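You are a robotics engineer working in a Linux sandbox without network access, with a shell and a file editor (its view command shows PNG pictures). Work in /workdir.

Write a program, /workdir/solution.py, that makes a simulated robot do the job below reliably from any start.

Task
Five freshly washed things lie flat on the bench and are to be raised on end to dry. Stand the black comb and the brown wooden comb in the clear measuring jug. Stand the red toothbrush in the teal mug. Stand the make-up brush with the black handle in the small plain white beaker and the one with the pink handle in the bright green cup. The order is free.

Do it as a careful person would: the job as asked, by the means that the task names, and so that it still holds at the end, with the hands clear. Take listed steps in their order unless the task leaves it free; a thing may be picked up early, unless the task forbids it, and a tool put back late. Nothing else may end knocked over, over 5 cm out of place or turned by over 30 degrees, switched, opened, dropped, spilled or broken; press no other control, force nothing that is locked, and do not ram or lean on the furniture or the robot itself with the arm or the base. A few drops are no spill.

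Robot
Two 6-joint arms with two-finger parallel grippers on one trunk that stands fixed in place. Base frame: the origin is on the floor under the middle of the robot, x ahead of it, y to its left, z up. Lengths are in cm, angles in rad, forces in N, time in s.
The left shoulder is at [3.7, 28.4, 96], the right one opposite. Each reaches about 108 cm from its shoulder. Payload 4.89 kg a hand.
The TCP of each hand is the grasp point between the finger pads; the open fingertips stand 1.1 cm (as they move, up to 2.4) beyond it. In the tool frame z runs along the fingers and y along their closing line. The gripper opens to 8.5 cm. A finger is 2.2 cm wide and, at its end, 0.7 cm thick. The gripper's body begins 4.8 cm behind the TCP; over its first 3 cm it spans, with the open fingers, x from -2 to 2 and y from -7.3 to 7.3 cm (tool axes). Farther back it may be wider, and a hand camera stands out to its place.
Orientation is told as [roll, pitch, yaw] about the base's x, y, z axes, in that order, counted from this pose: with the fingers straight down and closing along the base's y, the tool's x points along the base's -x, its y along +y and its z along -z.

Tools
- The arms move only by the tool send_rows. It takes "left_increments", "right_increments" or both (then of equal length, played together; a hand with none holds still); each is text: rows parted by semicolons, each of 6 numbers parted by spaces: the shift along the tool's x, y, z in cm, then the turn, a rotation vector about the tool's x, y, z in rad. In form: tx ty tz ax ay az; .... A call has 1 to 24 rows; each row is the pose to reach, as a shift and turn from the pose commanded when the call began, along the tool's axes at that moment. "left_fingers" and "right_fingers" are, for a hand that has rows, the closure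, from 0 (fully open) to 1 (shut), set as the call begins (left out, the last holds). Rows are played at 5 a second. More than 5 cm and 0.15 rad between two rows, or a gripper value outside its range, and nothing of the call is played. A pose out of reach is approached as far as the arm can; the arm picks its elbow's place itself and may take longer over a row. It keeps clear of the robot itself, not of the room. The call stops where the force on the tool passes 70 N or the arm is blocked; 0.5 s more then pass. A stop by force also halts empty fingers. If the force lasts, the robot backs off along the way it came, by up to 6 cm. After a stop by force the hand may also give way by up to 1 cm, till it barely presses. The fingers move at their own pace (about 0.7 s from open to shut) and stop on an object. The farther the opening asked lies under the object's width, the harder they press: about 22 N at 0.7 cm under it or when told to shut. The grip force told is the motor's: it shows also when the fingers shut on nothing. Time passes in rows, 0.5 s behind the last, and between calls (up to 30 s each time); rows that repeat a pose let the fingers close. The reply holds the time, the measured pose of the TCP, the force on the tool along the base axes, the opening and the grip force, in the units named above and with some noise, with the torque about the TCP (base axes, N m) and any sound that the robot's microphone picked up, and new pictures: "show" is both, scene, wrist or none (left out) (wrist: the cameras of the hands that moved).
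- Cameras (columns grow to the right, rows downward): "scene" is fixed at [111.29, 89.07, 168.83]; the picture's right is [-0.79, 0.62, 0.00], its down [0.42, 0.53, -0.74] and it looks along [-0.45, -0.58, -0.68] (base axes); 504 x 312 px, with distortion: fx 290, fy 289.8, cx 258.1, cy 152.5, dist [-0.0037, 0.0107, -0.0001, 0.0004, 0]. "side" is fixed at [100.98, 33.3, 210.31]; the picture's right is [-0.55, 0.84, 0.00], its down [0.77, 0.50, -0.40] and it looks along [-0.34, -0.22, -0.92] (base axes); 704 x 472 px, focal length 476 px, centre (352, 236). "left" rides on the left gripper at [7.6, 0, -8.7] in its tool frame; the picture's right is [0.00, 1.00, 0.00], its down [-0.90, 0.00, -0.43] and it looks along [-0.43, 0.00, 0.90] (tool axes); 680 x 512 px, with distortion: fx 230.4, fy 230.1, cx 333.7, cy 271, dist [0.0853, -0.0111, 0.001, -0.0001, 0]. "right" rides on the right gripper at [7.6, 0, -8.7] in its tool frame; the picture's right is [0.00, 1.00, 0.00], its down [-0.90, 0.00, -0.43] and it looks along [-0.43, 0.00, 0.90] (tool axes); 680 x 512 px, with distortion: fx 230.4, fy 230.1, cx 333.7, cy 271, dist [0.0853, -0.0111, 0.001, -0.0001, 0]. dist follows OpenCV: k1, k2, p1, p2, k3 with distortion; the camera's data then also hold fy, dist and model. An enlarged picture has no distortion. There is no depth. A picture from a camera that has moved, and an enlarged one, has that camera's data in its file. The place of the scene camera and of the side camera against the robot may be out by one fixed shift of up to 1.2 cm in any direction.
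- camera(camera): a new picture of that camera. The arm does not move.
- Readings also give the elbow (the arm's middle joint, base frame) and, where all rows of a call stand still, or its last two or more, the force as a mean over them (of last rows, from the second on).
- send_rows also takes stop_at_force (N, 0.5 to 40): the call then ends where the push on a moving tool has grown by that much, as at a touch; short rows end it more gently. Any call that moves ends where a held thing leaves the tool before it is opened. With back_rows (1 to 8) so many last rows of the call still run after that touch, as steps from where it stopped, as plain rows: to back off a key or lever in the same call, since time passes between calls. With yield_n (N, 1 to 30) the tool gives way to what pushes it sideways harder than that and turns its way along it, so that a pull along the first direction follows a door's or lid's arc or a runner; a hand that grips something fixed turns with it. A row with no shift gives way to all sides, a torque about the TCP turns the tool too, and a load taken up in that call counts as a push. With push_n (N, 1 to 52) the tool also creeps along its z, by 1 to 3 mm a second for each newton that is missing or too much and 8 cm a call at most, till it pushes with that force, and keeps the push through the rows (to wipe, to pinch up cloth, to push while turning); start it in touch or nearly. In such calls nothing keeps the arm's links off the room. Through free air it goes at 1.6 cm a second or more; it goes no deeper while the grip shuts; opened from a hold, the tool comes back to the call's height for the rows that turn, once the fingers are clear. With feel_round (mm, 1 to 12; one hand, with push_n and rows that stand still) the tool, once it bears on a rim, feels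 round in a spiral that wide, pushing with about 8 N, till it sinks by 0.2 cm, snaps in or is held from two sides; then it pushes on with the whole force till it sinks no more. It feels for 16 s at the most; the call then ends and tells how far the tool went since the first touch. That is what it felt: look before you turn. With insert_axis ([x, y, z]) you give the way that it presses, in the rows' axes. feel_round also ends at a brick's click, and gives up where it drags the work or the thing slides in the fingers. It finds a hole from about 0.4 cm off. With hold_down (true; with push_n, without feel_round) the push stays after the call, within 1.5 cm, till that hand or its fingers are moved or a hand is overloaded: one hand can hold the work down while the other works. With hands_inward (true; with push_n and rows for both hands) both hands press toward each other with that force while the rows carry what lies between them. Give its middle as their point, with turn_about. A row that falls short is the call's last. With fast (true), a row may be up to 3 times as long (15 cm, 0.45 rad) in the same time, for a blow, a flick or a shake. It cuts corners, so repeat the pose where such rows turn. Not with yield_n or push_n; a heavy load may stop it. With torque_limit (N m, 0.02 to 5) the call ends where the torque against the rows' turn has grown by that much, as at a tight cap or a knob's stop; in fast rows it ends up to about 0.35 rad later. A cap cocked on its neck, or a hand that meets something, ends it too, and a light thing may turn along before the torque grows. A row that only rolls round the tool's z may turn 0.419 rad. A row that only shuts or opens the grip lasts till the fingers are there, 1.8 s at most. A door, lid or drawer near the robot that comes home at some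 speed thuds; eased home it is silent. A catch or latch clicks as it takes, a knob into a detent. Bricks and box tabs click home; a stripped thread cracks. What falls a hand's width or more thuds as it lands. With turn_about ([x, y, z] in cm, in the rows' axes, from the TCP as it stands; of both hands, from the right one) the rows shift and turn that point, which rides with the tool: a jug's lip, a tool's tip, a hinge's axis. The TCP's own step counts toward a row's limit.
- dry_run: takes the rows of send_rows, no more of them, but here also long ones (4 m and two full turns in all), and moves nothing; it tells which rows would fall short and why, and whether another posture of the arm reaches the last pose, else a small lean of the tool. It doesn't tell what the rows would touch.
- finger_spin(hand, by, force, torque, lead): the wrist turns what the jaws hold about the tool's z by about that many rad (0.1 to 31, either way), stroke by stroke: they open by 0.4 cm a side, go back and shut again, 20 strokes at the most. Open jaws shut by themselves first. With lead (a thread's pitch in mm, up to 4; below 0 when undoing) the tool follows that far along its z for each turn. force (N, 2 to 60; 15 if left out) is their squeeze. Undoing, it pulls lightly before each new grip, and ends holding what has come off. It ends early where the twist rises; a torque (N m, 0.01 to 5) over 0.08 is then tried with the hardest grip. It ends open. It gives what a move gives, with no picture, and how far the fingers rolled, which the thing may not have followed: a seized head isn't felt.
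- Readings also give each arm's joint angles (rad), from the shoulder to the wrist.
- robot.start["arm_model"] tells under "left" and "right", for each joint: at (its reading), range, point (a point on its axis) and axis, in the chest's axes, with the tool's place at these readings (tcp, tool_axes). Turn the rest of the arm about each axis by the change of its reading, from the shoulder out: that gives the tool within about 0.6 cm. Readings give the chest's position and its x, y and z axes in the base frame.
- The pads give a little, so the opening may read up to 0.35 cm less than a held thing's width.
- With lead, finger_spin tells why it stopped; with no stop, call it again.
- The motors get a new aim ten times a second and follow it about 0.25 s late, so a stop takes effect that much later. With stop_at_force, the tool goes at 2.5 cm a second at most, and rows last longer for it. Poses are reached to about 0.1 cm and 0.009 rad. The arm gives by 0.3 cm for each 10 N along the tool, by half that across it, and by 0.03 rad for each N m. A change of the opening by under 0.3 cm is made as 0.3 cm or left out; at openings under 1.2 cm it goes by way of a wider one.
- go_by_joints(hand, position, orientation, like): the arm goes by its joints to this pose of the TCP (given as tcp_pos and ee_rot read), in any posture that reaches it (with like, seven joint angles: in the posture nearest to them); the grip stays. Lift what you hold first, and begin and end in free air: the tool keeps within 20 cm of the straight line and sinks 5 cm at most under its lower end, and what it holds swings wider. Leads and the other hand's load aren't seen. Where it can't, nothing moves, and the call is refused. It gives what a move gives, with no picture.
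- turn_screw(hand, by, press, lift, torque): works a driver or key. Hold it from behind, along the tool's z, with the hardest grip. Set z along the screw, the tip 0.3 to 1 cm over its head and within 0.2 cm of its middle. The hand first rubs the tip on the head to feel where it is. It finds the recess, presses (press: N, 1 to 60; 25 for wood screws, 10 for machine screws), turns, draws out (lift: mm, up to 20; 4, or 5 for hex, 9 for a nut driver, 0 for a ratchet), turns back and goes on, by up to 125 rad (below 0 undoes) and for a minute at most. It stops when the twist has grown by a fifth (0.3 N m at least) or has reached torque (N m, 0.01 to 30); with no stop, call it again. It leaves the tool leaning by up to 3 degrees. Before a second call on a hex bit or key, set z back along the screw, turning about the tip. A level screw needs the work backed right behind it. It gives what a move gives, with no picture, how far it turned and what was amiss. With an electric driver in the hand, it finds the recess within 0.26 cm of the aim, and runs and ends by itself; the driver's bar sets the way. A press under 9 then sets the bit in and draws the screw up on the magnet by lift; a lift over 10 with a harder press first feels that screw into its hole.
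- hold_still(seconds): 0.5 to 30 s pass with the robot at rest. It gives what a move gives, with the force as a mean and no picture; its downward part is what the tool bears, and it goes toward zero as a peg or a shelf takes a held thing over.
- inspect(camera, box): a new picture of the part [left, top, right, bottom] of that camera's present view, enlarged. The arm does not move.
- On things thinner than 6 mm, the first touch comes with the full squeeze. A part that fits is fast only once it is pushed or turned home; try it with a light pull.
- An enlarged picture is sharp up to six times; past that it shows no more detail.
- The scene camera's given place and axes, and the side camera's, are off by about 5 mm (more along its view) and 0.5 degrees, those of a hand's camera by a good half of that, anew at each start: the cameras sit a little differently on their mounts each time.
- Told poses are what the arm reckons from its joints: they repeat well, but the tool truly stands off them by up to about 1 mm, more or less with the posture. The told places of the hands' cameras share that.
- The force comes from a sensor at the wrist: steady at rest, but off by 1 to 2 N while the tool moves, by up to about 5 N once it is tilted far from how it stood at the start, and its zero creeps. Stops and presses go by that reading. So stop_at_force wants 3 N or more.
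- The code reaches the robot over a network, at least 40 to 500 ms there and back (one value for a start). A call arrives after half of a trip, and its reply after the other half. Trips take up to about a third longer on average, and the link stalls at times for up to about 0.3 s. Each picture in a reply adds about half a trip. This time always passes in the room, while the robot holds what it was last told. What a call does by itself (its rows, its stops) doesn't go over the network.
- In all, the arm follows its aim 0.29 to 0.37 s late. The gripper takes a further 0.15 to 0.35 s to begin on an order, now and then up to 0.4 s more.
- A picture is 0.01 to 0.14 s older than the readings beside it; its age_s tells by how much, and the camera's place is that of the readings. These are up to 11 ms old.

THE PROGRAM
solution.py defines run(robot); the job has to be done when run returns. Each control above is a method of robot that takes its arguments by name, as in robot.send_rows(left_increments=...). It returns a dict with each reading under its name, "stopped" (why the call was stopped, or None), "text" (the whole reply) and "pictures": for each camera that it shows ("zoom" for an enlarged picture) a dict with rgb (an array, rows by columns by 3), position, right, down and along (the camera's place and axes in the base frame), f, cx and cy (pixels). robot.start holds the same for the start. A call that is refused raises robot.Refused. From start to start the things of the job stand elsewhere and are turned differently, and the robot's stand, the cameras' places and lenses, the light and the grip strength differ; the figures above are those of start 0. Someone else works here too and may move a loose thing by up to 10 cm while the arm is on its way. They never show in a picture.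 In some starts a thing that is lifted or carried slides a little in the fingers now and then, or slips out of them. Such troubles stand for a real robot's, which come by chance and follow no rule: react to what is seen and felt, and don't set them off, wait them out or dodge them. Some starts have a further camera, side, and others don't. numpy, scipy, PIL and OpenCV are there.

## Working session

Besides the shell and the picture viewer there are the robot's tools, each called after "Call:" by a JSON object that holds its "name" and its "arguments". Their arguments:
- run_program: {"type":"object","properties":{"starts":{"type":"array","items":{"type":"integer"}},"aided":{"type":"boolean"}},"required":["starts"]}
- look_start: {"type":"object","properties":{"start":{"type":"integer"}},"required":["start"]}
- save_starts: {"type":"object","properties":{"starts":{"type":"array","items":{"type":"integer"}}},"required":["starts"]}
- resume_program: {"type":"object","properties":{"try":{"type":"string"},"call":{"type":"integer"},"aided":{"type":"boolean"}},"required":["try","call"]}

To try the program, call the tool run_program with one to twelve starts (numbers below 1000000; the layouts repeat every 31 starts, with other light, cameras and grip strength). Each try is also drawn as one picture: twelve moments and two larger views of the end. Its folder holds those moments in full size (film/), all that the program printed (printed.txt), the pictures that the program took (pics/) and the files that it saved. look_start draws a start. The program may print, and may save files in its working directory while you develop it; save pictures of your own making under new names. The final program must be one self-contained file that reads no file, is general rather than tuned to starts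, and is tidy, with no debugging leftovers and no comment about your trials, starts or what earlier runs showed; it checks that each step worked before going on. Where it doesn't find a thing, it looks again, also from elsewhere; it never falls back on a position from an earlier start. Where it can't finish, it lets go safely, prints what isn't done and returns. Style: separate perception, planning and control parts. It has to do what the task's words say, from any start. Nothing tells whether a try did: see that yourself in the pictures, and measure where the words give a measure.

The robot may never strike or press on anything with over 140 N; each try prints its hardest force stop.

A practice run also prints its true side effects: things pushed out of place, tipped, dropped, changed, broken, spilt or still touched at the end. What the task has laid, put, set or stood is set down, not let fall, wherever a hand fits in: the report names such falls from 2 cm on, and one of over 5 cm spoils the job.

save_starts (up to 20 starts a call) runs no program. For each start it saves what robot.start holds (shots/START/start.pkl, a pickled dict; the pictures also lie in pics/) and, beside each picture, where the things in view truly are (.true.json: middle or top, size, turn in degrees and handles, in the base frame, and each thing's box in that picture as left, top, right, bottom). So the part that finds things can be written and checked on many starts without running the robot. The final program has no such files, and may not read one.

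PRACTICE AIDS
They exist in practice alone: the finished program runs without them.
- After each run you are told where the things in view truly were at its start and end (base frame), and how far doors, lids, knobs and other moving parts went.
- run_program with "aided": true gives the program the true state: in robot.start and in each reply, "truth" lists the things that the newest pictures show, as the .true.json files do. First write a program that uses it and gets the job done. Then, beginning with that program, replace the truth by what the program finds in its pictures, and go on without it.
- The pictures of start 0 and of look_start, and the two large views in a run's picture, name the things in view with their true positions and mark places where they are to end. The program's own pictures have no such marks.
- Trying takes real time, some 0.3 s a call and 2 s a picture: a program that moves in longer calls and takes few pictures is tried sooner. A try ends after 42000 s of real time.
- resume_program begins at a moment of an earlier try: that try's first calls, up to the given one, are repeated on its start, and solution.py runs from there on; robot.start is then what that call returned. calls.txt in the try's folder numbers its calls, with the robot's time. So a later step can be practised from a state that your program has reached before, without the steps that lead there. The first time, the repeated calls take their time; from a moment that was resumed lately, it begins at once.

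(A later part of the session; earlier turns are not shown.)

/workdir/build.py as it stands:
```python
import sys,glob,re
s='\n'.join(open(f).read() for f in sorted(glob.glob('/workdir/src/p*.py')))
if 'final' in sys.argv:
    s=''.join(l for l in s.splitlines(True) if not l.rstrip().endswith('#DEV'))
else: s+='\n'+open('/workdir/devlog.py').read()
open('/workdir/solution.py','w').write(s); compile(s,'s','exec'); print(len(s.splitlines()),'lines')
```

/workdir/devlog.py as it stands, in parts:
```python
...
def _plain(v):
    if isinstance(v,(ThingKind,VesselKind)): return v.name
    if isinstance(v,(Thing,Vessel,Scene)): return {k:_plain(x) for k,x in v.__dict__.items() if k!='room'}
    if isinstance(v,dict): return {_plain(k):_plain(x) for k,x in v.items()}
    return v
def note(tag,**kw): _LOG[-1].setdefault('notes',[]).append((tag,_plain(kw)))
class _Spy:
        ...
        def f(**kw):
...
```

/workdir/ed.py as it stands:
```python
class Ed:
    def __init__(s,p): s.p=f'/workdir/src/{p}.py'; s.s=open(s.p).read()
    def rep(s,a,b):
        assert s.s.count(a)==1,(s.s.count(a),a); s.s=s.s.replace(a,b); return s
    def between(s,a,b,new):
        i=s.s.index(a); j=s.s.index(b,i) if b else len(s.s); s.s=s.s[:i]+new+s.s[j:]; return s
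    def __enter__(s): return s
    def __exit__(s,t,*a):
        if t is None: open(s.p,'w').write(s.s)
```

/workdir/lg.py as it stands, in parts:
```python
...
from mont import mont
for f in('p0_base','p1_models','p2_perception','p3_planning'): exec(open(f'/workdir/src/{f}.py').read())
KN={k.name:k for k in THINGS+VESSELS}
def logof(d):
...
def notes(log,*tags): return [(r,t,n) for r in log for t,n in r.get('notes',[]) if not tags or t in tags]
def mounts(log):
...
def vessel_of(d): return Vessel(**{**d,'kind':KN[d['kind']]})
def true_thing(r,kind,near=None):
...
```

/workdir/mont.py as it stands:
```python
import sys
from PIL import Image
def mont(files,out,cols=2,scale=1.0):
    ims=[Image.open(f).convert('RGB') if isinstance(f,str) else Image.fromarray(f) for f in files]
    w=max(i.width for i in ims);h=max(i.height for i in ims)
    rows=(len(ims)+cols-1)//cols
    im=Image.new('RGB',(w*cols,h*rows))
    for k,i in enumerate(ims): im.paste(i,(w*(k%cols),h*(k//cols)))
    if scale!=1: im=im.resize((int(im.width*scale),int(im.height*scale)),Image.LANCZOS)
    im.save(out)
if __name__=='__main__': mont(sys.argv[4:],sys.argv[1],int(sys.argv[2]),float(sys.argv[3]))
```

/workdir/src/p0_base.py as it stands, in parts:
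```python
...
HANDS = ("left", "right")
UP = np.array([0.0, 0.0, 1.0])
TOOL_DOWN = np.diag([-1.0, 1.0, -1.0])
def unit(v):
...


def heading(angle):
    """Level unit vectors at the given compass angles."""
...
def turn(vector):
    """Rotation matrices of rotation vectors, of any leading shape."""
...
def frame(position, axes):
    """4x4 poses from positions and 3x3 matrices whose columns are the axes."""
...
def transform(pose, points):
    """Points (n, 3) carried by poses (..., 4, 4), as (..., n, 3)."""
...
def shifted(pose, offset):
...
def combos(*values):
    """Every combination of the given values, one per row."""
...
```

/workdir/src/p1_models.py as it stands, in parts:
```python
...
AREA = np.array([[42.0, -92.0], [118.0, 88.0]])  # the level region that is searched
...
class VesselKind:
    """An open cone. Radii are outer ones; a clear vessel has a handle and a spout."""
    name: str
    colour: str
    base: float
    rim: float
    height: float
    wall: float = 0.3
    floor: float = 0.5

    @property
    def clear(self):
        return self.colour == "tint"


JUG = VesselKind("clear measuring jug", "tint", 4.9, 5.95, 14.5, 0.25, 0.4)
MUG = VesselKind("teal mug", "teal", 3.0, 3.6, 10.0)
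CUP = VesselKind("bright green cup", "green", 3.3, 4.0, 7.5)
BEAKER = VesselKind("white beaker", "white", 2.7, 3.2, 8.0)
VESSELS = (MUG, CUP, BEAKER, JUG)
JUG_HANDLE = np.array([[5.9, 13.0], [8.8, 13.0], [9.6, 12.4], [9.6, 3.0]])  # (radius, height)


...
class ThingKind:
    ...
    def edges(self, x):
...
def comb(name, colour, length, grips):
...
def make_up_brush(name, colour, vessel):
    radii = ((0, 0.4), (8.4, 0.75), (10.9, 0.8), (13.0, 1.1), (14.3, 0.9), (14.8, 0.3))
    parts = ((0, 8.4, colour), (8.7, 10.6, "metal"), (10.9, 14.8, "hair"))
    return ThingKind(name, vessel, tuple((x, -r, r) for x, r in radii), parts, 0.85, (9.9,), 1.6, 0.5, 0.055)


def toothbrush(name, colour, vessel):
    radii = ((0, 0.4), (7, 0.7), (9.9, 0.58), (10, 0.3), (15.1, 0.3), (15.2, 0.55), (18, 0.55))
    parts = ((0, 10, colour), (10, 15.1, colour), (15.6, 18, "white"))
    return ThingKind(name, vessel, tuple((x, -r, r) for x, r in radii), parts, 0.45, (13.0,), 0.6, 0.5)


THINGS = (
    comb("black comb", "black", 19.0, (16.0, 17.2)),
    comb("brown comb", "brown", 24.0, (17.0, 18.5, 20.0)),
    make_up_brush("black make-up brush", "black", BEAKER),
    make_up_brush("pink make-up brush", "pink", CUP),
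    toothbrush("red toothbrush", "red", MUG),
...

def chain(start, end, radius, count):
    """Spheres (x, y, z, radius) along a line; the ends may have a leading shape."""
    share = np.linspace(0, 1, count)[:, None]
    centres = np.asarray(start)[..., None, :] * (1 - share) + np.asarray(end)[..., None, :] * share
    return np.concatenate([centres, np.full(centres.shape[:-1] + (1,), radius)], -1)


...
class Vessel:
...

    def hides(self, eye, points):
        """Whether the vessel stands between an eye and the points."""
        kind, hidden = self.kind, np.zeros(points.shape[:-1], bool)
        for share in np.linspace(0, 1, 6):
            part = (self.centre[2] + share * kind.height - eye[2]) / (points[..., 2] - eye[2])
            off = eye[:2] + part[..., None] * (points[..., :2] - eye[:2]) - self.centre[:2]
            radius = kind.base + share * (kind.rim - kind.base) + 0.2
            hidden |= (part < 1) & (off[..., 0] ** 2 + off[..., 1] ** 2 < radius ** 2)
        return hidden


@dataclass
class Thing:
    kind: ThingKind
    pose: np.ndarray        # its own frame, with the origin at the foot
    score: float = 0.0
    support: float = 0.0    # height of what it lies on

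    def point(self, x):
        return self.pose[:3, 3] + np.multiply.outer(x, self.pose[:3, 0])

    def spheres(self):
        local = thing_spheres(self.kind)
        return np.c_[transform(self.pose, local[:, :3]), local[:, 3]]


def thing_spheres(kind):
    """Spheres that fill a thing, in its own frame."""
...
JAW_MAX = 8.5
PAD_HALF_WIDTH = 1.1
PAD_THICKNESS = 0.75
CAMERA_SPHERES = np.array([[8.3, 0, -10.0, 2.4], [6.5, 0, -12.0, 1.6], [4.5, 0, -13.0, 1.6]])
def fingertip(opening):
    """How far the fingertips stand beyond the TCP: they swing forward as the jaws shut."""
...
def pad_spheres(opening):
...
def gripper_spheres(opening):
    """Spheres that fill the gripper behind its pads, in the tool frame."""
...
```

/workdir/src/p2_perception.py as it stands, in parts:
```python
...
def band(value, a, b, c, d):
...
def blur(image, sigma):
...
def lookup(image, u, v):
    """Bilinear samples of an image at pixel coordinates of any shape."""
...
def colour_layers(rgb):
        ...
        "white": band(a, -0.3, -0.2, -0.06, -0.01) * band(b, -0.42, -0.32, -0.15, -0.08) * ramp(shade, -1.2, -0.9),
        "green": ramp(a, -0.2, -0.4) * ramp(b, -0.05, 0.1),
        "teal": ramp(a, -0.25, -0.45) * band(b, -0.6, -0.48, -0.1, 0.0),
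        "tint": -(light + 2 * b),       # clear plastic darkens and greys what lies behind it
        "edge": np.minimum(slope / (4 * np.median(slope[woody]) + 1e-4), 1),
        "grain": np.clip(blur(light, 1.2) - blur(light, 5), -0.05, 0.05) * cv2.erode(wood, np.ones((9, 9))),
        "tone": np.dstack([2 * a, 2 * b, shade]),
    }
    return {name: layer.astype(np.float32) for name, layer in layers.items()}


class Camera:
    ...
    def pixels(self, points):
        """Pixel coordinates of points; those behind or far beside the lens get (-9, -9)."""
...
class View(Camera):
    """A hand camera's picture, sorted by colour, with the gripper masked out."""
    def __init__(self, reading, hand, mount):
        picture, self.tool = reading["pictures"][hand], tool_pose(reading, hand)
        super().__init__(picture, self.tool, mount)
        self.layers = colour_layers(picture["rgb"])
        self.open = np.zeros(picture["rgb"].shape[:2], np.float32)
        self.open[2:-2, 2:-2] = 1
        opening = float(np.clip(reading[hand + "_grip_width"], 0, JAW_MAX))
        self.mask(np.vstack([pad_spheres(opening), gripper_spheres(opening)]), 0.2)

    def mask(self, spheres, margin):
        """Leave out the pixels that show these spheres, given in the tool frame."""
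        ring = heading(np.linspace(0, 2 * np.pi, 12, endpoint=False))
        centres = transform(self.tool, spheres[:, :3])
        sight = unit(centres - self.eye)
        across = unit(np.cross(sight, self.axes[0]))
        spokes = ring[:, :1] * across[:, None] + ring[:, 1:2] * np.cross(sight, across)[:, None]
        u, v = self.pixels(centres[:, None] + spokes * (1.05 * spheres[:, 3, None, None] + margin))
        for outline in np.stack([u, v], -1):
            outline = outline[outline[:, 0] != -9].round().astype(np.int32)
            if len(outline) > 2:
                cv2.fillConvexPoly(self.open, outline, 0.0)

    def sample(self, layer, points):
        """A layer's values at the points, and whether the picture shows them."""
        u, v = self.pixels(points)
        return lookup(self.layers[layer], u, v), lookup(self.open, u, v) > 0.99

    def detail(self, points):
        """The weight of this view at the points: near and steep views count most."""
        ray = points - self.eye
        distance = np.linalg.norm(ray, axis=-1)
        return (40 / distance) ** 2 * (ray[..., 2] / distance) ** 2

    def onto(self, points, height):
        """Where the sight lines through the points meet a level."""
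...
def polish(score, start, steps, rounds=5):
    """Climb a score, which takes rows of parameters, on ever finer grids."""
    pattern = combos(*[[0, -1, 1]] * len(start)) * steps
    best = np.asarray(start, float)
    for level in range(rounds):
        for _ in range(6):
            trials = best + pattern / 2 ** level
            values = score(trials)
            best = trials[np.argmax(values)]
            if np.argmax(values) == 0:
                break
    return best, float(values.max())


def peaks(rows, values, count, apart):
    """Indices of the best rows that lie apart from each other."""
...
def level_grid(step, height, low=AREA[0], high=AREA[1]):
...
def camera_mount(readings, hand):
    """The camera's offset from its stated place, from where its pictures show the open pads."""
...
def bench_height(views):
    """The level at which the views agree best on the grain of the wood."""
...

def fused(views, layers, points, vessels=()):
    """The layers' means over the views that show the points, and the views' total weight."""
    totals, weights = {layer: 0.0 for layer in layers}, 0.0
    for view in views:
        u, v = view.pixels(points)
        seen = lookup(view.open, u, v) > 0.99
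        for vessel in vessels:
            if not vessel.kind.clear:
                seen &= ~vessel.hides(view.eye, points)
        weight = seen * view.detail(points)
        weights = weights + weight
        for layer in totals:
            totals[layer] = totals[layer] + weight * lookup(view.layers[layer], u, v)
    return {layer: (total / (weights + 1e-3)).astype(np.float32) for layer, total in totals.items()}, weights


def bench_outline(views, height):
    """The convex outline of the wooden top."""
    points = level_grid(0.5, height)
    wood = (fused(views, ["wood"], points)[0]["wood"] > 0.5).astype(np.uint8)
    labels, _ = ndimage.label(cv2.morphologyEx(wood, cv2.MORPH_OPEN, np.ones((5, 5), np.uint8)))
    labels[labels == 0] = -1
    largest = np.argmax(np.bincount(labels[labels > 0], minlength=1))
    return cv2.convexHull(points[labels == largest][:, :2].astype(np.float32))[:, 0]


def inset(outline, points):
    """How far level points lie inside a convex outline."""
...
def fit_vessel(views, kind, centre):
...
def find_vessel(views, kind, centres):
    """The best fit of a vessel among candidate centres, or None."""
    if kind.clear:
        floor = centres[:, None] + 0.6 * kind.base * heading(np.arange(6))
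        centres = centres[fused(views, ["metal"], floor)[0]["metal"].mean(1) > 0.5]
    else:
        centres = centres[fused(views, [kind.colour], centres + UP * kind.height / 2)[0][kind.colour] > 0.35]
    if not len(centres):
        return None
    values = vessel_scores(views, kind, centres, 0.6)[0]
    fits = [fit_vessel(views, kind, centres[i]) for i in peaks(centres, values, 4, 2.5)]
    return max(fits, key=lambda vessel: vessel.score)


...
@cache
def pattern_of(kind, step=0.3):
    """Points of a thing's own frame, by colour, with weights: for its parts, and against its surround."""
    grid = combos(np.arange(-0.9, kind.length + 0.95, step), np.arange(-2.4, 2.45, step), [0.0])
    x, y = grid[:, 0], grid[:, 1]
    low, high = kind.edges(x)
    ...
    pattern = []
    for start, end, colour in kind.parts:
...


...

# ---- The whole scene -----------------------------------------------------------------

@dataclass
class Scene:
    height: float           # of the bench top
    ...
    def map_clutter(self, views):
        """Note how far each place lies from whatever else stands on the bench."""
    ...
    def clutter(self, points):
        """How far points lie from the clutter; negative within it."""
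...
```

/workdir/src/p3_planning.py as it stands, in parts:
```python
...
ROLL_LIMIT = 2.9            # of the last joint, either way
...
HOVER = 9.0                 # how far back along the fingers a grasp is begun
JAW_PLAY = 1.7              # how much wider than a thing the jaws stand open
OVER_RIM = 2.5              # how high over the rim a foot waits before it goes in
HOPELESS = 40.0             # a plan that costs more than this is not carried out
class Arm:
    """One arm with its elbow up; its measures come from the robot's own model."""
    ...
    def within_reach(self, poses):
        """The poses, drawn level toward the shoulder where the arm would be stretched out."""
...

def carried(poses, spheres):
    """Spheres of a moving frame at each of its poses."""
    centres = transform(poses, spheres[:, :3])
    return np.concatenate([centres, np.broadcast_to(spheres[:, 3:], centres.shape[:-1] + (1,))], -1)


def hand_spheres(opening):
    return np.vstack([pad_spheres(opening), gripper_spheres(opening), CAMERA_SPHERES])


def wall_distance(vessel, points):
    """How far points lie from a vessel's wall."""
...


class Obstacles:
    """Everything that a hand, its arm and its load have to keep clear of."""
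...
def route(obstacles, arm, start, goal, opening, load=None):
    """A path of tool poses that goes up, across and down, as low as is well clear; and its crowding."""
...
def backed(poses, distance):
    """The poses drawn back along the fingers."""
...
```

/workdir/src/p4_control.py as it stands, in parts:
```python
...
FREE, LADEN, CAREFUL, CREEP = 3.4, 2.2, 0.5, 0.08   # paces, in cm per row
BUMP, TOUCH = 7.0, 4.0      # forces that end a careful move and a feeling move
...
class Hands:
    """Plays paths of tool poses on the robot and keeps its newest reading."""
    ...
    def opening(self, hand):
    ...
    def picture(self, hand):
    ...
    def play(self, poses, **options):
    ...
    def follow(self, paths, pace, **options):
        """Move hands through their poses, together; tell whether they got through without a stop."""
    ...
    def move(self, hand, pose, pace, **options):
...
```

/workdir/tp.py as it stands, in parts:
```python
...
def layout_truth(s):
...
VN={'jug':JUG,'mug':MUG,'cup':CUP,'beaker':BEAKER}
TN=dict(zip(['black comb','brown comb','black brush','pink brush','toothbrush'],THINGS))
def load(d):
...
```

```bash
cd /workdir && cp -r src src_v1 && python3 - <<'E'
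from ed import Ed
with Ed('p1_models') as e:
    e.between("    def hides(self, eye, points):","@dataclass\nclass Thing:",'''    def hides(self, eye, points):
        """Whether the vessel's wall stands between an eye above it and the points."""
        kind, place = self.kind, points - self.centre
        ray = (eye - points) * (kind.height - place[..., 2:]) / np.maximum(eye[2] - points[..., 2:], 0.1)
        nearest = np.clip(-(place * ray)[..., :2].sum(-1) / ((ray[..., :2] ** 2).sum(-1) + 1e-9), 0, 1)

        def outside(at):
            return np.hypot(at[..., 0], at[..., 1]) - kind.base - (kind.rim - kind.base) * at[..., 2] / kind.height

        crossed = np.where(outside(place) < 0, outside(place + ray) > -kind.wall,
                           np.minimum(outside(place + nearest[..., None] * ray), outside(place + ray)) < 0.2)
        return crossed & (place[..., 2] < kind.height)

    def holds(self, point):
        """Whether a point lies within the vessel."""
        place = point - self.centre
        return np.hypot(*place[:2]) < self.kind.rim and place[2] < self.kind.height


''')
    e.rep("    support: float = 0.0    # height of what it lies on\n","")
    e.rep("""    def spheres(self):
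        local = thing_spheres(self.kind)
        return np.c_[transform(self.pose, local[:, :3]), local[:, 3]]
""","""    @property
    def middle(self):
        return self.point(self.kind.length / 2)

    def spheres(self):
        return carried(self.pose, thing_spheres(self.kind))

    def offset(self, other):
        \"\"\"How far its ends lie from those of another sighting, at the most.\"\"\"
        ends = np.array([0, self.kind.length])
        return float(np.linalg.norm(self.point(ends) - other.point(ends), axis=1).max())
""")
    e.rep("@dataclass\nclass Vessel:",'''def carried(poses, spheres):
    """Spheres of a moving frame at each of its poses."""
    centres = transform(poses, spheres[:, :3])
    return np.concatenate([centres, np.broadcast_to(spheres[:, 3:], centres.shape[:-1] + (1,))], -1)


@dataclass
class Vessel:''')
    e.rep('(15.6, 18, "white"))','(15.3, 18, "bristle"))')
    e.rep("0.85, (9.9,), 1.6, 0.5, 0.055)","0.9, (9.9,), 1.6, 0.5, 0.02)")
    e.between("THINGS = (","def chain",'''THINGS = (      # short ones first: they are less in the way once they stand
    make_up_brush("black make-up brush", "black", BEAKER),
    make_up_brush("pink make-up brush", "pink", CUP),
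    toothbrush("red toothbrush", "red", MUG),
    comb("black comb", "black", 19.0, (16.0, 17.2)),
    comb("brown comb", "brown", 24.0, (17.0, 18.5, 20.0)),
)


''')
    e.s+='''

def hand_spheres(opening):
    return np.vstack([pad_spheres(opening), gripper_spheres(opening), CAMERA_SPHERES])
'''
with Ed('p3_planning') as e:
    e.between("def carried(","def wall_distance","")
with Ed('p2_perception') as e:
    e.rep("""    }
    return {name: layer""","""    }
    glare = band(a, -0.3, -0.2, -0.05, 0.0) * band(b, -0.55, -0.42, -0.18, -0.1)
    layers["black"] = np.maximum(layers["black"], 0.65 * glare)
    layers["brown"] = np.maximum(layers["brown"], 0.65 * band(a, -0.02, 0.06, 0.3, 0.45) * band(b, -0.35, -0.27, -0.14, -0.08))
    layers["bristle"] = np.maximum(layers["red"], np.maximum(layers["white"], 0.65 * glare))
    return {name: layer""")
    e.rep("        self.mask(np.vstack([pad_spheres(opening), gripper_spheres(opening)]), 0.2)","""        self.mask(carried(self.tool, pad_spheres(opening)), 0.0)
        self.mask(carried(self.tool, gripper_spheres(opening)), 0.15)""")
    e.rep("""these spheres, given in the tool frame.\"\"\"""","""these spheres.\"\"\"""")
    e.rep("centres = transform(self.tool, spheres[:, :3])\n        sight","centres = spheres[:, :3]\n        sight")
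    e.between("    def sample(self, layer, points):","    def detail(",'''    def sample(self, layer, points, vessels=()):
        """A layer's values at the points, and whether the picture shows them past the vessels."""
        u, v = self.pixels(points)
        seen = lookup(self.open, u, v) > 0.99
        for vessel in vessels:
            if not vessel.kind.clear:
                seen &= ~vessel.hides(self.eye, points)
        return lookup(self.layers[layer], u, v), seen

''')
    e.between("def fused(","def bench_outline",'''def fused(views, layer, points, vessels=()):
    """A layer's mean over the views that show the points."""
    total, weights = 0.0, 1e-3
    for view in views:
        values, seen = view.sample(layer, points, vessels)
        weight = seen * view.detail(points)
        total, weights = total + weight * values, weights + weight
    return (total / weights).astype(np.float32)


''')
    e.rep('fused(views, ["wood"], points)[0]["wood"]','fused(views, "wood", points)')
    e.rep('fused(views, ["metal"], floor)[0]["metal"]','fused(views, "metal", floor)')
    e.rep('fused(views, [kind.colour], centres + UP * kind.height / 2)[0][kind.colour]','fused(views, kind.colour, centres + UP * kind.height / 2)')
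    e.rep("""        return (40 / distance) ** 2 * (ray[..., 2] / distance) ** 2""","""        return np.minimum((40 / distance) ** 2 * (0.1 + 0.9 * (ray[..., 2] / distance) ** 2), 3.0)""")
    e.between("@cache\ndef pattern_of","# ---- The whole scene",'''@cache
def pattern_of(kind, step=0.35):
    """Samples of each part: its colour and rows of (x, half widths aside, cm aside, weight).

    Weights are positive on the part and negative in its surround; the thing's ends count more.
    """
    body = [(0, 0, 1), (0.5, 0, 1), (-0.5, 0, 1), (1, -0.15, 1), (-1, 0.15, 1)]
    surround = [(1, 0.2, -1), (1, 0.55, -1), (-1, -0.2, -1), (-1, -0.55, -1)]
    pattern = []
    for start, end, colour in kind.parts:
        rows = [(x, share, aside, weight * (2.5 if min(x, kind.length - x) < 1 else 1))
                for x in np.linspace(start + 0.15, end - 0.15, int((end - start) / step) + 1)
                for share, aside, weight in body + surround * (colour != "metal")]
        beyond = [x for tip, way in ((0, -1), (kind.length, 1)) if tip in (start, end)
                  for x in tip + way * np.arange(0.2, 1, step)]
        rows = np.array(rows + [(x, share, 0, -3) for x in beyond for share in (-0.7, 0, 0.7)])
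        for side in (rows[:, 3] > 0, rows[:, 3] < 0):
            rows[side, 3] /= abs(rows[side, 3].sum())
        pattern.append((colour, rows))
    return pattern


def pattern_points(kind, rows, poses, eye):
    """Where the samples of a part lie, for each pose, when it is seen from an eye."""
    x, share, aside, _ = rows.T
    low, high = kind.edges(x)
    across, half = unit(np.cross(poses[:, :3, 0], poses[:, :3, 3] - eye)), (high - low) / 2
    if kind.flat:
        broad, thin = (abs((across * poses[:, :3, axis]).sum(1, keepdims=True)) for axis in (1, 2))
        half = broad * half + thin * kind.level
    return transform(poses, np.c_[x, (low + high) / 2, 0 * x]) + (share * half + aside)[..., None] * across[:, None]


def joint_score(parts, shown):
    """One score from those of a thing's parts: every part that is in view has to fit."""
    weights = np.minimum(2 * np.array(shown), 1)
    mean = (weights * np.log(np.maximum(parts, 0) + 0.05)).sum(0) / (weights.sum(0) + 1e-6)
    return (np.exp(mean) - 0.05) * np.minimum(np.mean(shown, 0) / 0.5, 1) ** 0.5


def thing_scores(views, kind, poses, vessels=()):
    """How well a thing shows at each pose, from 0 to 1."""
    middles = poses[:, :3, 3] + poses[:, :3, 0] * kind.length / 2
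    vessels = [vessel for vessel in vessels if np.linalg.norm(vessel.centre - middles[0]) < 30]
    parts, shown = [], []
    for colour, rows in pattern_of(kind):
        sides = np.c_[np.maximum(rows[:, 3], 0), np.maximum(-rows[:, 3], 0)]
        totals, weights, most = 0.0, 1e-3, 0.0
        for view in views:
            values, seen = view.sample(colour, pattern_points(kind, rows, poses, view.eye), vessels)
            detail = view.detail(middles)[:, None]
            totals, weights = totals + detail * ((values * seen) @ sides), weights + detail * (seen @ sides)
            most = np.maximum(most, seen @ sides[:, 0])
        parts.append((totals / weights) @ [1, -1])
        shown.append(most)
    return joint_score(parts, shown)


def best_views(views, point, count=5):
    """Those of the views that show a point in most detail."""
    showing = [view for view in views if view.sample("wood", point[None])[1][0]] or views
    return sorted(showing, key=lambda view: -view.detail(point))[:count]


def fit_thing(views, kind, poses, start, steps, vessels=()):
    """The thing at the best of the poses that a function makes of rows of parameters near a start."""
    best, score = polish(lambda rows: thing_scores(views, kind, poses(rows), vessels), start, steps, 3)
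    return Thing(kind, poses(best[None])[0], score)


def lying_poses(kind, rows, face):
    """Poses from rows of (x, y, z of the middle, compass angle, slope); face is 1 or -1."""
    along = heading(rows[:, 3]) * np.cos(rows[:, 4:]) + UP * np.sin(rows[:, 4:])
    across = face * heading(rows[:, 3] + np.pi / 2)
    return frame(rows[:, :3] - along * kind.length / 2, np.stack([along, across, np.cross(along, across)], -1))


def find_lying(views, kind, height, vessels, low=AREA[0], high=AREA[1]):
    """The best fit of a thing that lies flat on the given level, or None."""
    cell = 0.25
    grid = level_grid(cell, height + kind.level, low, high)
    pattern = pattern_of(kind, 0.7)
    maps = {colour: blur(fused(views, colour, grid, vessels), 0.8) for colour in {colour for colour, _ in pattern}}
    key = maps[pattern[0][0]]
    slim = ((key > 0.25) & (key > blur(key, 6) + 0.08))[::2, ::2]
    seeds = grid[::2, ::2][slim][np.argsort((blur(key, 6) - key)[::2, ::2][slim])[:1200]]
    if not len(seeds):
        return None
    pivot = np.array([kind.parts[0][1] / 2, np.mean(kind.edges(kind.parts[0][1] / 2)), 0])
    rows, faces, values = [], [], []
    for face, angle in product((1, -1) if kind.flat else (1,), np.radians(np.arange(0, 360, 4))):
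        pose = lying_poses(kind, np.array([[0, 0, 0, angle, 0]]), face)
        middles = seeds - transform(pose[0], pivot[None])
        parts = []
        for colour, samples in pattern:
            cells = (middles[:, None, :2] + pattern_points(kind, samples, pose, 100 * UP)[..., :2] - low) / cell
            parts.append(lookup(maps[colour], cells[..., 1], cells[..., 0]) @ samples[:, 3])
        value = joint_score(parts, np.ones_like(parts))
        rows.append(np.r_[middles[np.argmax(value)], angle, kind.slope])
        faces.append(face)
        values.append(value.max())
    rows = np.array(rows)
    apart = np.c_[rows[:, :2], 8 * heading(rows[:, 3]), 5 * np.array(faces)]
    things = [Thing(kind, lying_poses(kind, rows[i:i + 1], faces[i])[0]) for i in peaks(apart, np.array(values), 3, 3.0)]
    return max((refit_lying(views, thing, vessels) for thing in things), key=lambda thing: thing.score)


def refit_lying(views, thing, vessels):
    """The best fit of a thing near where it was, slid and turned on its level."""
    def poses(rows):
        spin = turn(rows[:, 2:] * UP)
        return frame(thing.middle + rows * [1, 1, 0] + spin @ (thing.pose[:3, 3] - thing.middle), spin @ thing.pose[:3, :3])

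    return fit_thing(best_views(views, thing.middle), thing.kind, poses, np.zeros(3), [0.3, 0.3, 0.03], vessels)


def refit_held(views, thing, tool, vessels):
    """The best fit of a pinched thing that may have slid between the pads and swung about their closing line."""
    along, closing = thing.pose[:3, 0], tool[:3, 1]
    tip = tool[:3, 3] + tool[:3, 2] * fingertip(thing.kind.width)
    pinch = thing.point((tip - thing.pose[:3, 3]) @ along)

    def poses(rows):
        swing = turn(rows[:, 1:] * closing)
        return frame(pinch + swing @ (thing.pose[:3, 3] - pinch) + rows[:, :1] * (swing @ along), swing @ thing.pose[:3, :3])

    trials = combos(np.arange(-3, 3.1, 0.6), np.radians(np.arange(-48, 49, 3)))
    scores = thing_scores(views, thing.kind, poses(trials), vessels) * (1 - 0.03 * np.linalg.norm(trials / [1, 0.15], axis=1))
    return fit_thing(views, thing.kind, poses, trials[np.argmax(scores)], [0.25, 0.02], vessels)


def leaning_poses(kind, vessel, rows, head_up=True):
    """Poses of a thing that leans in a vessel with an end on its floor.

    The rows hold that end's x and y from the middle, the compass angle at which the thing
    meets the rim, its spin about itself (0: a face toward the rim) and its gap to the rim.
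    """
    shape, (x, y, bearing, spin, gap) = vessel.kind, rows.T
    depth, mouth = shape.height - shape.floor, shape.rim - shape.wall
    half = max(np.abs(kind.edges(depth)))
    reach = np.sqrt(mouth ** 2 - half ** 2) - kind.level - half * abs(np.sin(spin)) if kind.flat else mouth - half
    low = np.c_[x, y, 0 * x]
    along = unit(heading(bearing) * (reach - gap)[:, None] + depth * UP - low)
    low = low + vessel.centre + (shape.floor + 0.1) * UP
    if not head_up:
        low, along = low + kind.length * along, -along
    across = unit(np.cross(along, heading(bearing)))
    return frame(low, turn(along * spin[:, None]) @ np.stack([along, across, np.cross(along, across)], -1))


def find_standing(views, kind, vessel, vessels, head_up=True):
    """The best fit of a thing that leans in a vessel."""
    views = best_views(views, vessel.centre + vessel.kind.height * UP)
    room = vessel.kind.base - vessel.kind.wall - 0.5
    spins = np.radians(np.arange(0, 360, 60)) if kind.flat else [0.0]
    bearing, ahead, aside, spin = combos(np.radians(np.arange(0, 360, 10)), [-1, -0.4, 0.1, 0.6], [-0.5, 0, 0.5], spins).T
    low = room * (heading(bearing) * ahead[:, None] + heading(bearing + np.pi / 2) * aside[:, None])
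    trials = np.c_[low[:, :2], bearing, spin]

    def poses(rows):
        inside = rows[:, :2] * room / np.maximum(np.linalg.norm(rows[:, :2], axis=1, keepdims=True), room)
        return leaning_poses(kind, vessel, np.c_[inside, rows[:, 2:], np.zeros(len(rows))], head_up)

    scores = thing_scores(views[:3], kind, poses(trials), vessels)
    steps = [0.5, 0.5, 0.08, 0.3 * kind.flat]
    fits = [fit_thing(views, kind, poses, trials[i], steps, vessels) for i in peaks(trials * [1, 1, 5, 1], scores, 2, 2.0)]
    return max(fits, key=lambda thing: thing.score)


''')
    e.rep("""    pattern = combos(*[[0, -1, 1]] * len(start)) * steps
""","""    pattern = combos(*[[0, -step, step] if step else [0] for step in steps])
""")
E
sed -i "s/TN=dict(zip(\['black comb','brown comb','black brush','pink brush','toothbrush'\],THINGS))/TN=dict(zip(['black brush','pink brush','toothbrush','black comb','brown comb'],THINGS))/" tp.py
cat > t7.py <<'E'
exec(open('/workdir/lg.py').read())
def err(th,x):
    if th is None or x is None: return 'none'
    a=th.pose[:3,0];yaw=np.radians(x['yaw'])+(np.pi if th.kind.flat else 0)
    return f"{th.score:.2f} e{np.linalg.norm((th.middle-x['centre'])[:2]):.1f} {np.degrees((np.arctan2(a[1],a[0])-yaw+np.pi)%(2*np.pi)-np.pi):.0f}"
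if __name__=='__main__':
  for d in sys.argv[1:]:
    log=logof(d);m=mounts(log);print(d[5:]);rows={}
    fin=[View(r,h,m[h]) for r,t,n in notes(log,'final') for h in HANDS]
    first=[View(r,h,m[h]) for r in [q for q in log[1:] if len(q['pictures'])==2][:5] for h in HANDS]
    for r,t,n in notes(log,'hover','low','lifted','over','back'):
        k=KN[n['kind']];v=View(r,n['hand'],m[n['hand']]);vs=[vessel_of(x) for x in n['scene']['vessels'].values()]
        for x in vs: x.centre[2]=86
        t0=time.time();old=Thing(k,n['scene']['things'][k.name]['pose'].copy());x=true_thing(r,k,old.middle)
        if t=='hover':
            s='sv '+err(find_lying(first,k,86,vs),x)+' | ho '+err(find_lying([v],k,86,vs,old.middle[:2]-22,old.middle[:2]+22),x)
        if t=='low': old.pose[2,3]+=86-n['scene']['height'];s='lo '+err(refit_lying([v],old,vs),x)
        if t in('lifted','over'):
            old=Thing(k,v.tool@n['hold']);new=refit_held([v],old,v.tool,vs);x=true_thing(r,k,old.middle)
            s=f"{t[:2]} {new.score:.2f} {np.linalg.norm(new.middle-x['centre']) if x else -1:.1f}"
        if t=='back':
            ves=[q for q in vs if q.kind is k.vessel][0];new=find_standing([v],k,ves,vs);f=find_standing(fin,k,ves,vs);e=find_standing(first,k,ves,vs)
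            s=f"st {new.score:.2f} {np.linalg.norm(new.middle-x['centre']) if x else -1:.1f} fin {f.score:.2f} {np.linalg.norm(f.middle-x['centre']) if x else -1:.1f} empty {e.score:.2f}"
        rows.setdefault(k.name,[]).append(s)
    for k,s in rows.items(): print('  ',k[:7],' | '.join(s))
E
time python3 t7.py runs/007* runs/008_start[136]
```

```text
007_start0
   black m sv 0.71 e0.1 -1 | ho 0.87 e0.0 1 | lo 0.78 e0.1 1 | li 0.61 0.5 | ov 0.59 1.1 | st 0.45 0.9 fin 0.25 0.4 empty 0.10
   pink ma sv 0.75 e0.1 1 | ho 0.90 e0.1 1 | lo 0.80 e0.1 1 | li 0.60 0.6 | ov 0.45 0.4 | st 0.69 0.4 fin 0.44 0.4 empty 0.09
   red too sv 0.73 e0.1 0 | ho 0.87 e0.1 0 | lo 0.93 e0.3 -0 | li 0.71 1.4 | ov 0.88 1.1 | st 0.48 0.2 fin 0.66 0.2 empty 0.03
   black c sv 0.90 e0.3 0 | ho 0.98 e0.2 -0 | lo 0.99 e0.1 -0 | li 0.78 0.1 | ov 0.75 0.4 | st 0.64 1.8 fin 0.48 0.1 empty 0.17
   brown c sv 0.87 e0.2 -1 | ho 0.97 e0.1 -1 | lo 0.95 e0.3 -1 | li 0.92 0.6 | ov 0.74 0.5 | st 0.69 0.6 fin 0.62 0.2 empty 0.03
008_start1
   black m sv 0.73 e0.1 0 | ho 0.89 e0.3 1 | lo 0.84 e0.2 -0 | li 0.64 0.5 | ov 0.65 0.6 | st 0.53 0.6 fin 0.32 0.3 empty 0.12
   pink ma sv 0.74 e0.2 1 | ho 0.88 e0.2 1 | lo 0.81 e0.2 2 | li 0.56 0.5 | ov 0.56 0.3 | st 0.70 0.6 fin 0.45 0.6 empty 0.09
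   red too sv 0.54 e0.1 0 | ho 0.93 e0.0 -0 | lo 0.94 e0.4 -0 | li 0.82 0.2 | ov 0.13 25.7
   black c sv 0.79 e0.2 0 | ho 0.99 e0.2 0 | lo 0.99 e0.1 0 | li 0.87 0.3 | ov 0.66 0.2 | st 0.73 0.1 fin 0.46 0.2 empty 0.16
   brown c sv 0.84 e0.2 0 | ho 0.95 e0.2 0 | lo 0.97 e0.1 1 | li 0.87 1.0 | ov 0.79 0.7 | st 0.53 0.1 fin 0.36 1.2 empty 0.03
008_start3
   black m sv 0.77 e0.3 1 | ho 0.82 e0.2 -0 | lo 0.84 e0.1 0 | li 0.61 0.6 | ov 0.57 0.8 | st 0.43 1.0 fin 0.24 0.7 empty 0.13
   pink ma sv 0.80 e0.0 1 | ho 0.85 e0.1 2 | lo 0.82 e0.1 1 | li 0.64 0.4 | ov 0.61 0.5 | st 0.67 0.7 fin 0.53 0.7 empty 0.11
   red too sv 0.65 e0.6 -0 | ho 0.90 e0.1 0 | lo 0.96 e0.4 0 | li 0.78 0.2 | ov 0.68 1.7 | st 0.71 0.5 fin 0.52 0.4 empty 0.02
   black c sv 0.85 e0.3 0 | ho 0.95 e0.1 0 | lo 0.94 e0.1 -0 | li 0.81 2.0 | ov 0.41 0.2 | st 0.54 0.1 fin 0.35 0.4 empty 0.02
   brown c sv 0.93 e0.3 0 | ho 0.95 e0.2 -0 | lo 0.97 e0.3 0 | li 0.92 0.2 | ov 0.79 0.4 | st 0.62 0.2 fin 0.65 0.1 empty 0.04
008_start6
   black m sv 0.79 e0.1 0 | ho 0.91 e0.2 0 | lo 0.88 e0.2 -0 | li 0.65 0.2 | ov 0.61 2.3 | st 0.52 0.6 fin 0.29 0.5 empty 0.17
   pink ma sv 0.81 e0.2 1 | ho 0.87 e0.1 1 | lo 0.82 e0.1 1 | li 0.62 0.1 | ov 0.37 0.6 | st 0.74 0.4 fin 0.46 0.4 empty 0.11
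   red too sv 0.64 e0.1 0 | ho 0.94 e0.3 0 | lo 0.91 e0.1 0 | li 0.77 0.2 | ov 0.70 0.6 | st 0.73 0.3 fin 0.69 0.3 empty 0.02
   black c sv 0.85 e0.1 1 | ho 0.84 e0.1 0 | sv 0.85 e0.1 1 | ho 0.82 e0.1 0 | sv 0.85 e0.1 1 | ho 0.84 e0.1 1 | lo 0.67 e2.5 1 | li 0.45 4.2
   brown c sv 0.92 e0.1 -0 | ho 0.97 e0.2 -1 | lo 0.98 e0.2 0 | li 0.87 1.3 | ov 0.83 0.3 | st 0.82 0.2 fin 0.74 0.1 empty 0.07
real	1m30.728s
user	1m41.801s
sys	0m2.099s
```

```bash
cd /workdir && python3 - <<'E'
from ed import Ed
with Ed('p1_models') as e:
    e.rep("    width: float        # between the pads there\n    lean: float         # how far the hand best leans over the head\n","")
    e.rep("0.25, grips, 2.8, 0.4, flat=True)","0.25, grips, flat=True)")
    e.rep("0.9, (9.9,), 1.6, 0.5, 0.02)","0.9, (9.9,), 0.02)")
    e.rep("0.45, (13.0,), 0.6, 0.5)","0.45, (13.0,))")
    e.rep("# x of the places where it may be pinched","# x of the places where it is pinched to be stood up")
    e.rep("""np.interp(x, knots[:, 0], knots[:, 2])
""","""np.interp(x, knots[:, 0], knots[:, 2])

    def width(self, x):
        low, high = self.edges(x)
        return high - low
""")
    e.rep("""    def holds(self, point):
        \"\"\"Whether a point lies within the vessel.\"\"\"
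        place = point - self.centre
        return np.hypot(*place[:2]) < self.kind.rim and place[2] < self.kind.height
""","""    @property
    def mouth(self):
        return self.centre + self.kind.height * UP
""")
    e.rep("def thing_spheres(kind):",'''@dataclass
class Load:
    """A thing in a hand."""
    hand: str
    kind: ThingKind
    hold: np.ndarray        # the thing's pose in the tool frame
    width: float            # between the pads

    def spheres(self):
        return carried(self.hold, thing_spheres(self.kind))


def thing_spheres(kind):''')
    e.rep("CAMERA_SPHERES =","CAMERA_PLACE = np.array([7.6, 0, -8.7])\nCAMERA_SPHERES =")
with Ed('p2_perception') as e:
    e.rep("def refit_held(views, thing, tool, vessels):","def refit_held(views, load, tool, vessels):")
    e.rep("""    along, closing = thing.pose[:3, 0], tool[:3, 1]
    tip = tool[:3, 3] + tool[:3, 2] * fingertip(thing.kind.width)
""","""    thing = Thing(load.kind, tool @ load.hold)
    along, closing = thing.pose[:3, 0], tool[:3, 1]
    tip = tool[:3, 3] + tool[:3, 2] * fingertip(load.width)
""")
    e.rep("vessel.centre + vessel.kind.height * UP)","vessel.mouth)")
    e.rep("def leaning_poses(",'''def find_propped(views, kind, height, vessels, place):
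    """The best fit of a thing near a place that lies on top of others or leans on them, or None."""
    views, fits = best_views(views, place, 4), []
    for view, rise in product(views[:2], (1.5, 5.0)):
        seed = find_lying([view], kind, height + rise, vessels, place[:2] - SEARCH, place[:2] + SEARCH)
        if seed is None:
            continue
        face, levels = np.sign(seed.pose[2, 2]), combos(*[height + kind.level + np.arange(0, 12, 0.8)] * 2)
        foot, head = (view.onto(seed.point(x), levels[:, i:i + 1]) for i, x in enumerate((0, kind.length)))
        along = unit(head - foot)
        trials = np.c_[(foot + head) / 2, np.arctan2(along[:, 1], along[:, 0]), np.arcsin(along[:, 2])]
        start = trials[np.argmax(thing_scores(views, kind, lying_poses(kind, trials, face), vessels))]
        fits.append(fit_thing(views, kind, partial(lying_poses, kind, face=face), start, [0.4, 0.4, 0.4, 0.04, 0.04], vessels))
    return best_of(fits)


def leaning_poses(''')
    e.rep("""    def onto(self, points, height):
        \"\"\"Where the sight lines through the points meet a level.\"\"\"""","""    def onto(self, points, height):
        \"\"\"Where the sight lines through the points meet a level, or each of a column of levels.\"\"\"""")
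    e.rep("    return max((refit_lying(views, thing, vessels) for thing in things), key=lambda thing: thing.score)","    return best_of(refit_lying(views, thing, vessels) for thing in things)")
    e.rep("""    fits = [fit_thing(views, kind, poses, trials[i], steps, vessels) for i in peaks(trials * [1, 1, 5, 1], scores, 2, 2.0)]
    return max(fits, key=lambda thing: thing.score)""","""    return best_of(fit_thing(views, kind, poses, trials[i], steps, vessels) for i in peaks(trials * [1, 1, 5, 1], scores, 2, 2.0))""")
    e.rep("""    fits = [fit_vessel(views, kind, centres[i]) for i in peaks(centres, values, 4, 2.5)]
    return max(fits, key=lambda vessel: vessel.score)""","""    return best_of(fit_vessel(views, kind, centres[i]) for i in peaks(centres, values, 4, 2.5))""")
    e.rep("def peaks(",'''def best_of(fits, least=0.0):
    """The fit with the highest score, or None if none scores enough."""
    return max((fit for fit in fits if fit and fit.score > least), key=lambda fit: fit.score, default=None)


def peaks(''')
    e.rep("def ramp(",'''SEARCH = 26.0               # how far round its last place a lost thing is sought
VESSEL_SEEN, LYING_SEEN, STANDING_SEEN, CLEARLY_SEEN = 0.25, 0.45, 0.2, 0.62   # scores that count as a sighting


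def ramp(''')
    e.rep("""    room: np.ndarray = None  # distance to the clutter, over the level grid and upward
""",'''    room: np.ndarray = None  # distance to the clutter, over the level grid and upward

    def raise_by(self, rise):
        """Correct the height of the bench, and of all that is on it."""
        self.height += rise
        self.vessels = {kind: replace(vessel, centre=vessel.centre + rise * UP) for kind, vessel in self.vessels.items()}
        self.things = {kind: replace(thing, pose=shifted(thing.pose, rise * UP)) for kind, thing in self.things.items()}

    def stands(self, kind):
        """Whether a thing was last seen with its foot on the floor of its vessel."""
        if kind not in self.things or kind.vessel not in self.vessels:
            return False
        thing, vessel = self.things[kind], self.vessels[kind.vessel]
        return np.linalg.norm(thing.point(0) - vessel.centre) < vessel.kind.base + 0.3 and thing.pose[2, 0] > 0.6

    def seek_vessel(self, views, kind):
        """Note where the views show a vessel: near its last place if it is there, else anywhere."""
        last = self.vessels.pop(kind, None)
        centres = level_grid(0.8, self.height).reshape(-1, 3)
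        centres = centres[inset(self.outline, centres) > 0]
        for other in self.vessels.values():
            centres = centres[np.linalg.norm(centres - other.centre, axis=1) > kind.base + other.kind.base]
        regions = [centres[np.linalg.norm(centres - last.centre, axis=1) < 13], centres] if last else [centres]
        for region in regions:
            vessel = best_of([find_vessel(views, kind, region)], VESSEL_SEEN)
            if vessel:
                self.vessels[kind] = replace(vessel, handle=handle_angle(views, vessel)) if kind.clear else vessel
                return

    def note_thing(self, kind, fits, least):
        """Note the best of a thing's fits that does not lie where another thing fits better."""
        others = [thing for thing in self.things.values() if thing.kind is not kind]
        thing = best_of([fit for fit in fits if fit and not any(
            other.score > fit.score and fit.coincides(other) for other in others)], least)
        if thing:
            self.things[kind] = thing
        return thing

    def seek_thing(self, views, kind):
        """Note where the views show a thing: in its vessel or flat on the bench."""
        stood, vessels = self.stands(kind), self.vessels.values()
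        self.things.pop(kind, None)
        standing = find_standing(views, kind, self.vessels[kind.vessel], vessels) if kind.vessel in self.vessels else None
        if stood and self.note_thing(kind, [standing], STANDING_SEEN):
            return
        if not self.note_thing(kind, [find_lying(views, kind, self.height, vessels)], LYING_SEEN):
            self.note_thing(kind, [standing], STANDING_SEEN)

    def seek_fallen(self, views, kind, place):
        """Note where near views show a thing that may have come to rest in any way near a place."""
        vessels = self.vessels.values()
        flat = find_lying(views, kind, self.height, vessels, place[:2] - SEARCH, place[:2] + SEARCH)
        if self.note_thing(kind, [flat], CLEARLY_SEEN):
            return
        fits = [find_standing(views, kind, vessel, vessels, head_up) for vessel in vessels for head_up in (True, False)
                if np.linalg.norm(vessel.centre - place) < SEARCH]
        self.note_thing(kind, [flat, find_propped(views, kind, self.height, vessels, place), *fits], 1.5 * STANDING_SEEN)
''')
with Ed('p1_models') as e:
    e.rep("""    def offset(self, other):""","""    def coincides(self, other):
        \"\"\"Whether most of it lies where another thing does.\"\"\"
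        return np.median(cdist(self.spheres()[:, :3], other.spheres()[:, :3]).min(1)) < 0.9

    def offset(self, other):""")
with Ed('p0_base') as e:
    e.rep("import cache","import cache, partial"); e.rep("combinations, ","")
with Ed('p3_planning') as e:
    e.rep("HOPELESS =","DETOUR = 9.0                # the cost of laying a thing down elsewhere to take it anew\nHOPELESS =")
    e.rep("""        \"\"\"The crowding of each tool pose; load holds the spheres of a held thing in the tool frame.\"\"\"""","""        \"\"\"The crowding of each tool pose.\"\"\"""")
    e.rep("carried(poses, load), grounded","carried(poses, load.spheres()), grounded")
    e.rep("def wall_distance",'''def body_spheres(arm, pose, opening):
    """Spheres that fill an arm and its hand."""
    return np.vstack([arm.spheres(pose), carried(pose, hand_spheres(opening))])


def wall_distance''')
    e.between("def jaw_opening",None,'''# ---- Where to put a thing ------------------------------------------------------------

@dataclass
class Goal:
    """A pose, or a stack of poses, to bring a thing to: down from entry above it, then across by press."""
    pose: np.ndarray
    press: np.ndarray
    cost: np.ndarray
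    entry: float

    def __getitem__(self, index):
        return Goal(self.pose[index], self.press[index], self.cost[index], self.entry)

    def tool(self, load, height=None):
        """The tool's pose at the goal or, given a height, on the way down to it."""
        face = np.diag([1.0, -1, -1, 1]) if load.hold[2, 2] > 0 else np.eye(4)
        tool = self.pose @ face @ np.linalg.inv(load.hold)
        return tool if height is None else shifted(tool, height * UP - self.press)


def standing_goals(kind, vessel):
    """Ways to lean a thing on a vessel's rim. A round one would roll along it unless its foot is past the middle."""
    shape = vessel.kind
    feet, spins = ([0.3, 1.1, 1.9, 2.7], [0]) if kind.flat else ([-0.3, 0.3], [0, -0.4, 0.4, -0.8, 0.8])
    bearing, foot, spin, gap = combos(np.radians(np.arange(0, 360, 15)), feet, spins, [0.2, 0.9]).T
    out = heading(bearing)
    poses = leaning_poses(kind, vessel, np.c_[out[:, :2] * foot[:, None], bearing, spin, gap])
    cost = 3 * gap + (spin / 0.6) ** 2 + 0.8 * abs(foot - (1.9 if kind.flat else -0.3))
    press = out * (np.maximum(foot, 0.6) * (gap < 0.5))[:, None]
    return Goal(poses, press, cost, shape.height - shape.floor + OVER_RIM)


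def lying_goals(obstacles, kind, place):
    """Ways to lay a thing flat near a place, with room round its head for a hand."""
    scene = obstacles.scene
    x, y, angle = combos(np.arange(-32, 33, 4), np.arange(-32, 33, 4), np.radians(np.arange(0, 360, 30))).T
    rows = np.c_[x + place[0], y + place[1], 0 * x + scene.height + kind.level + 0.1, angle, 0 * x + kind.slope]
    poses = lying_poses(kind, rows, 1)
    good = inset(scene.outline, transform(poses, np.array([[0, 0, 0], [kind.length, 0, 0]]))).min(1) > 4
    head = kind.grips[0]
    room = np.vstack([chain([0, 0, 0], [kind.length, 0, 0], 2.5, 8), chain([head + 4, -5, 9], [head + 4, 5, 9], 4, 3)])
    cost = obstacles.crowding(carried(poses[good], room), grounded=True) + 0.06 * np.hypot(x, y)[good]
    return Goal(poses[good], np.zeros((good.sum(), 3)), cost, 3.0)[np.argsort(cost)[:300]]


def plan_placing(obstacles, arm, load, goals):
    """The best of the goals for a held thing, with its whole cost; or None."""
    def strain(goals):
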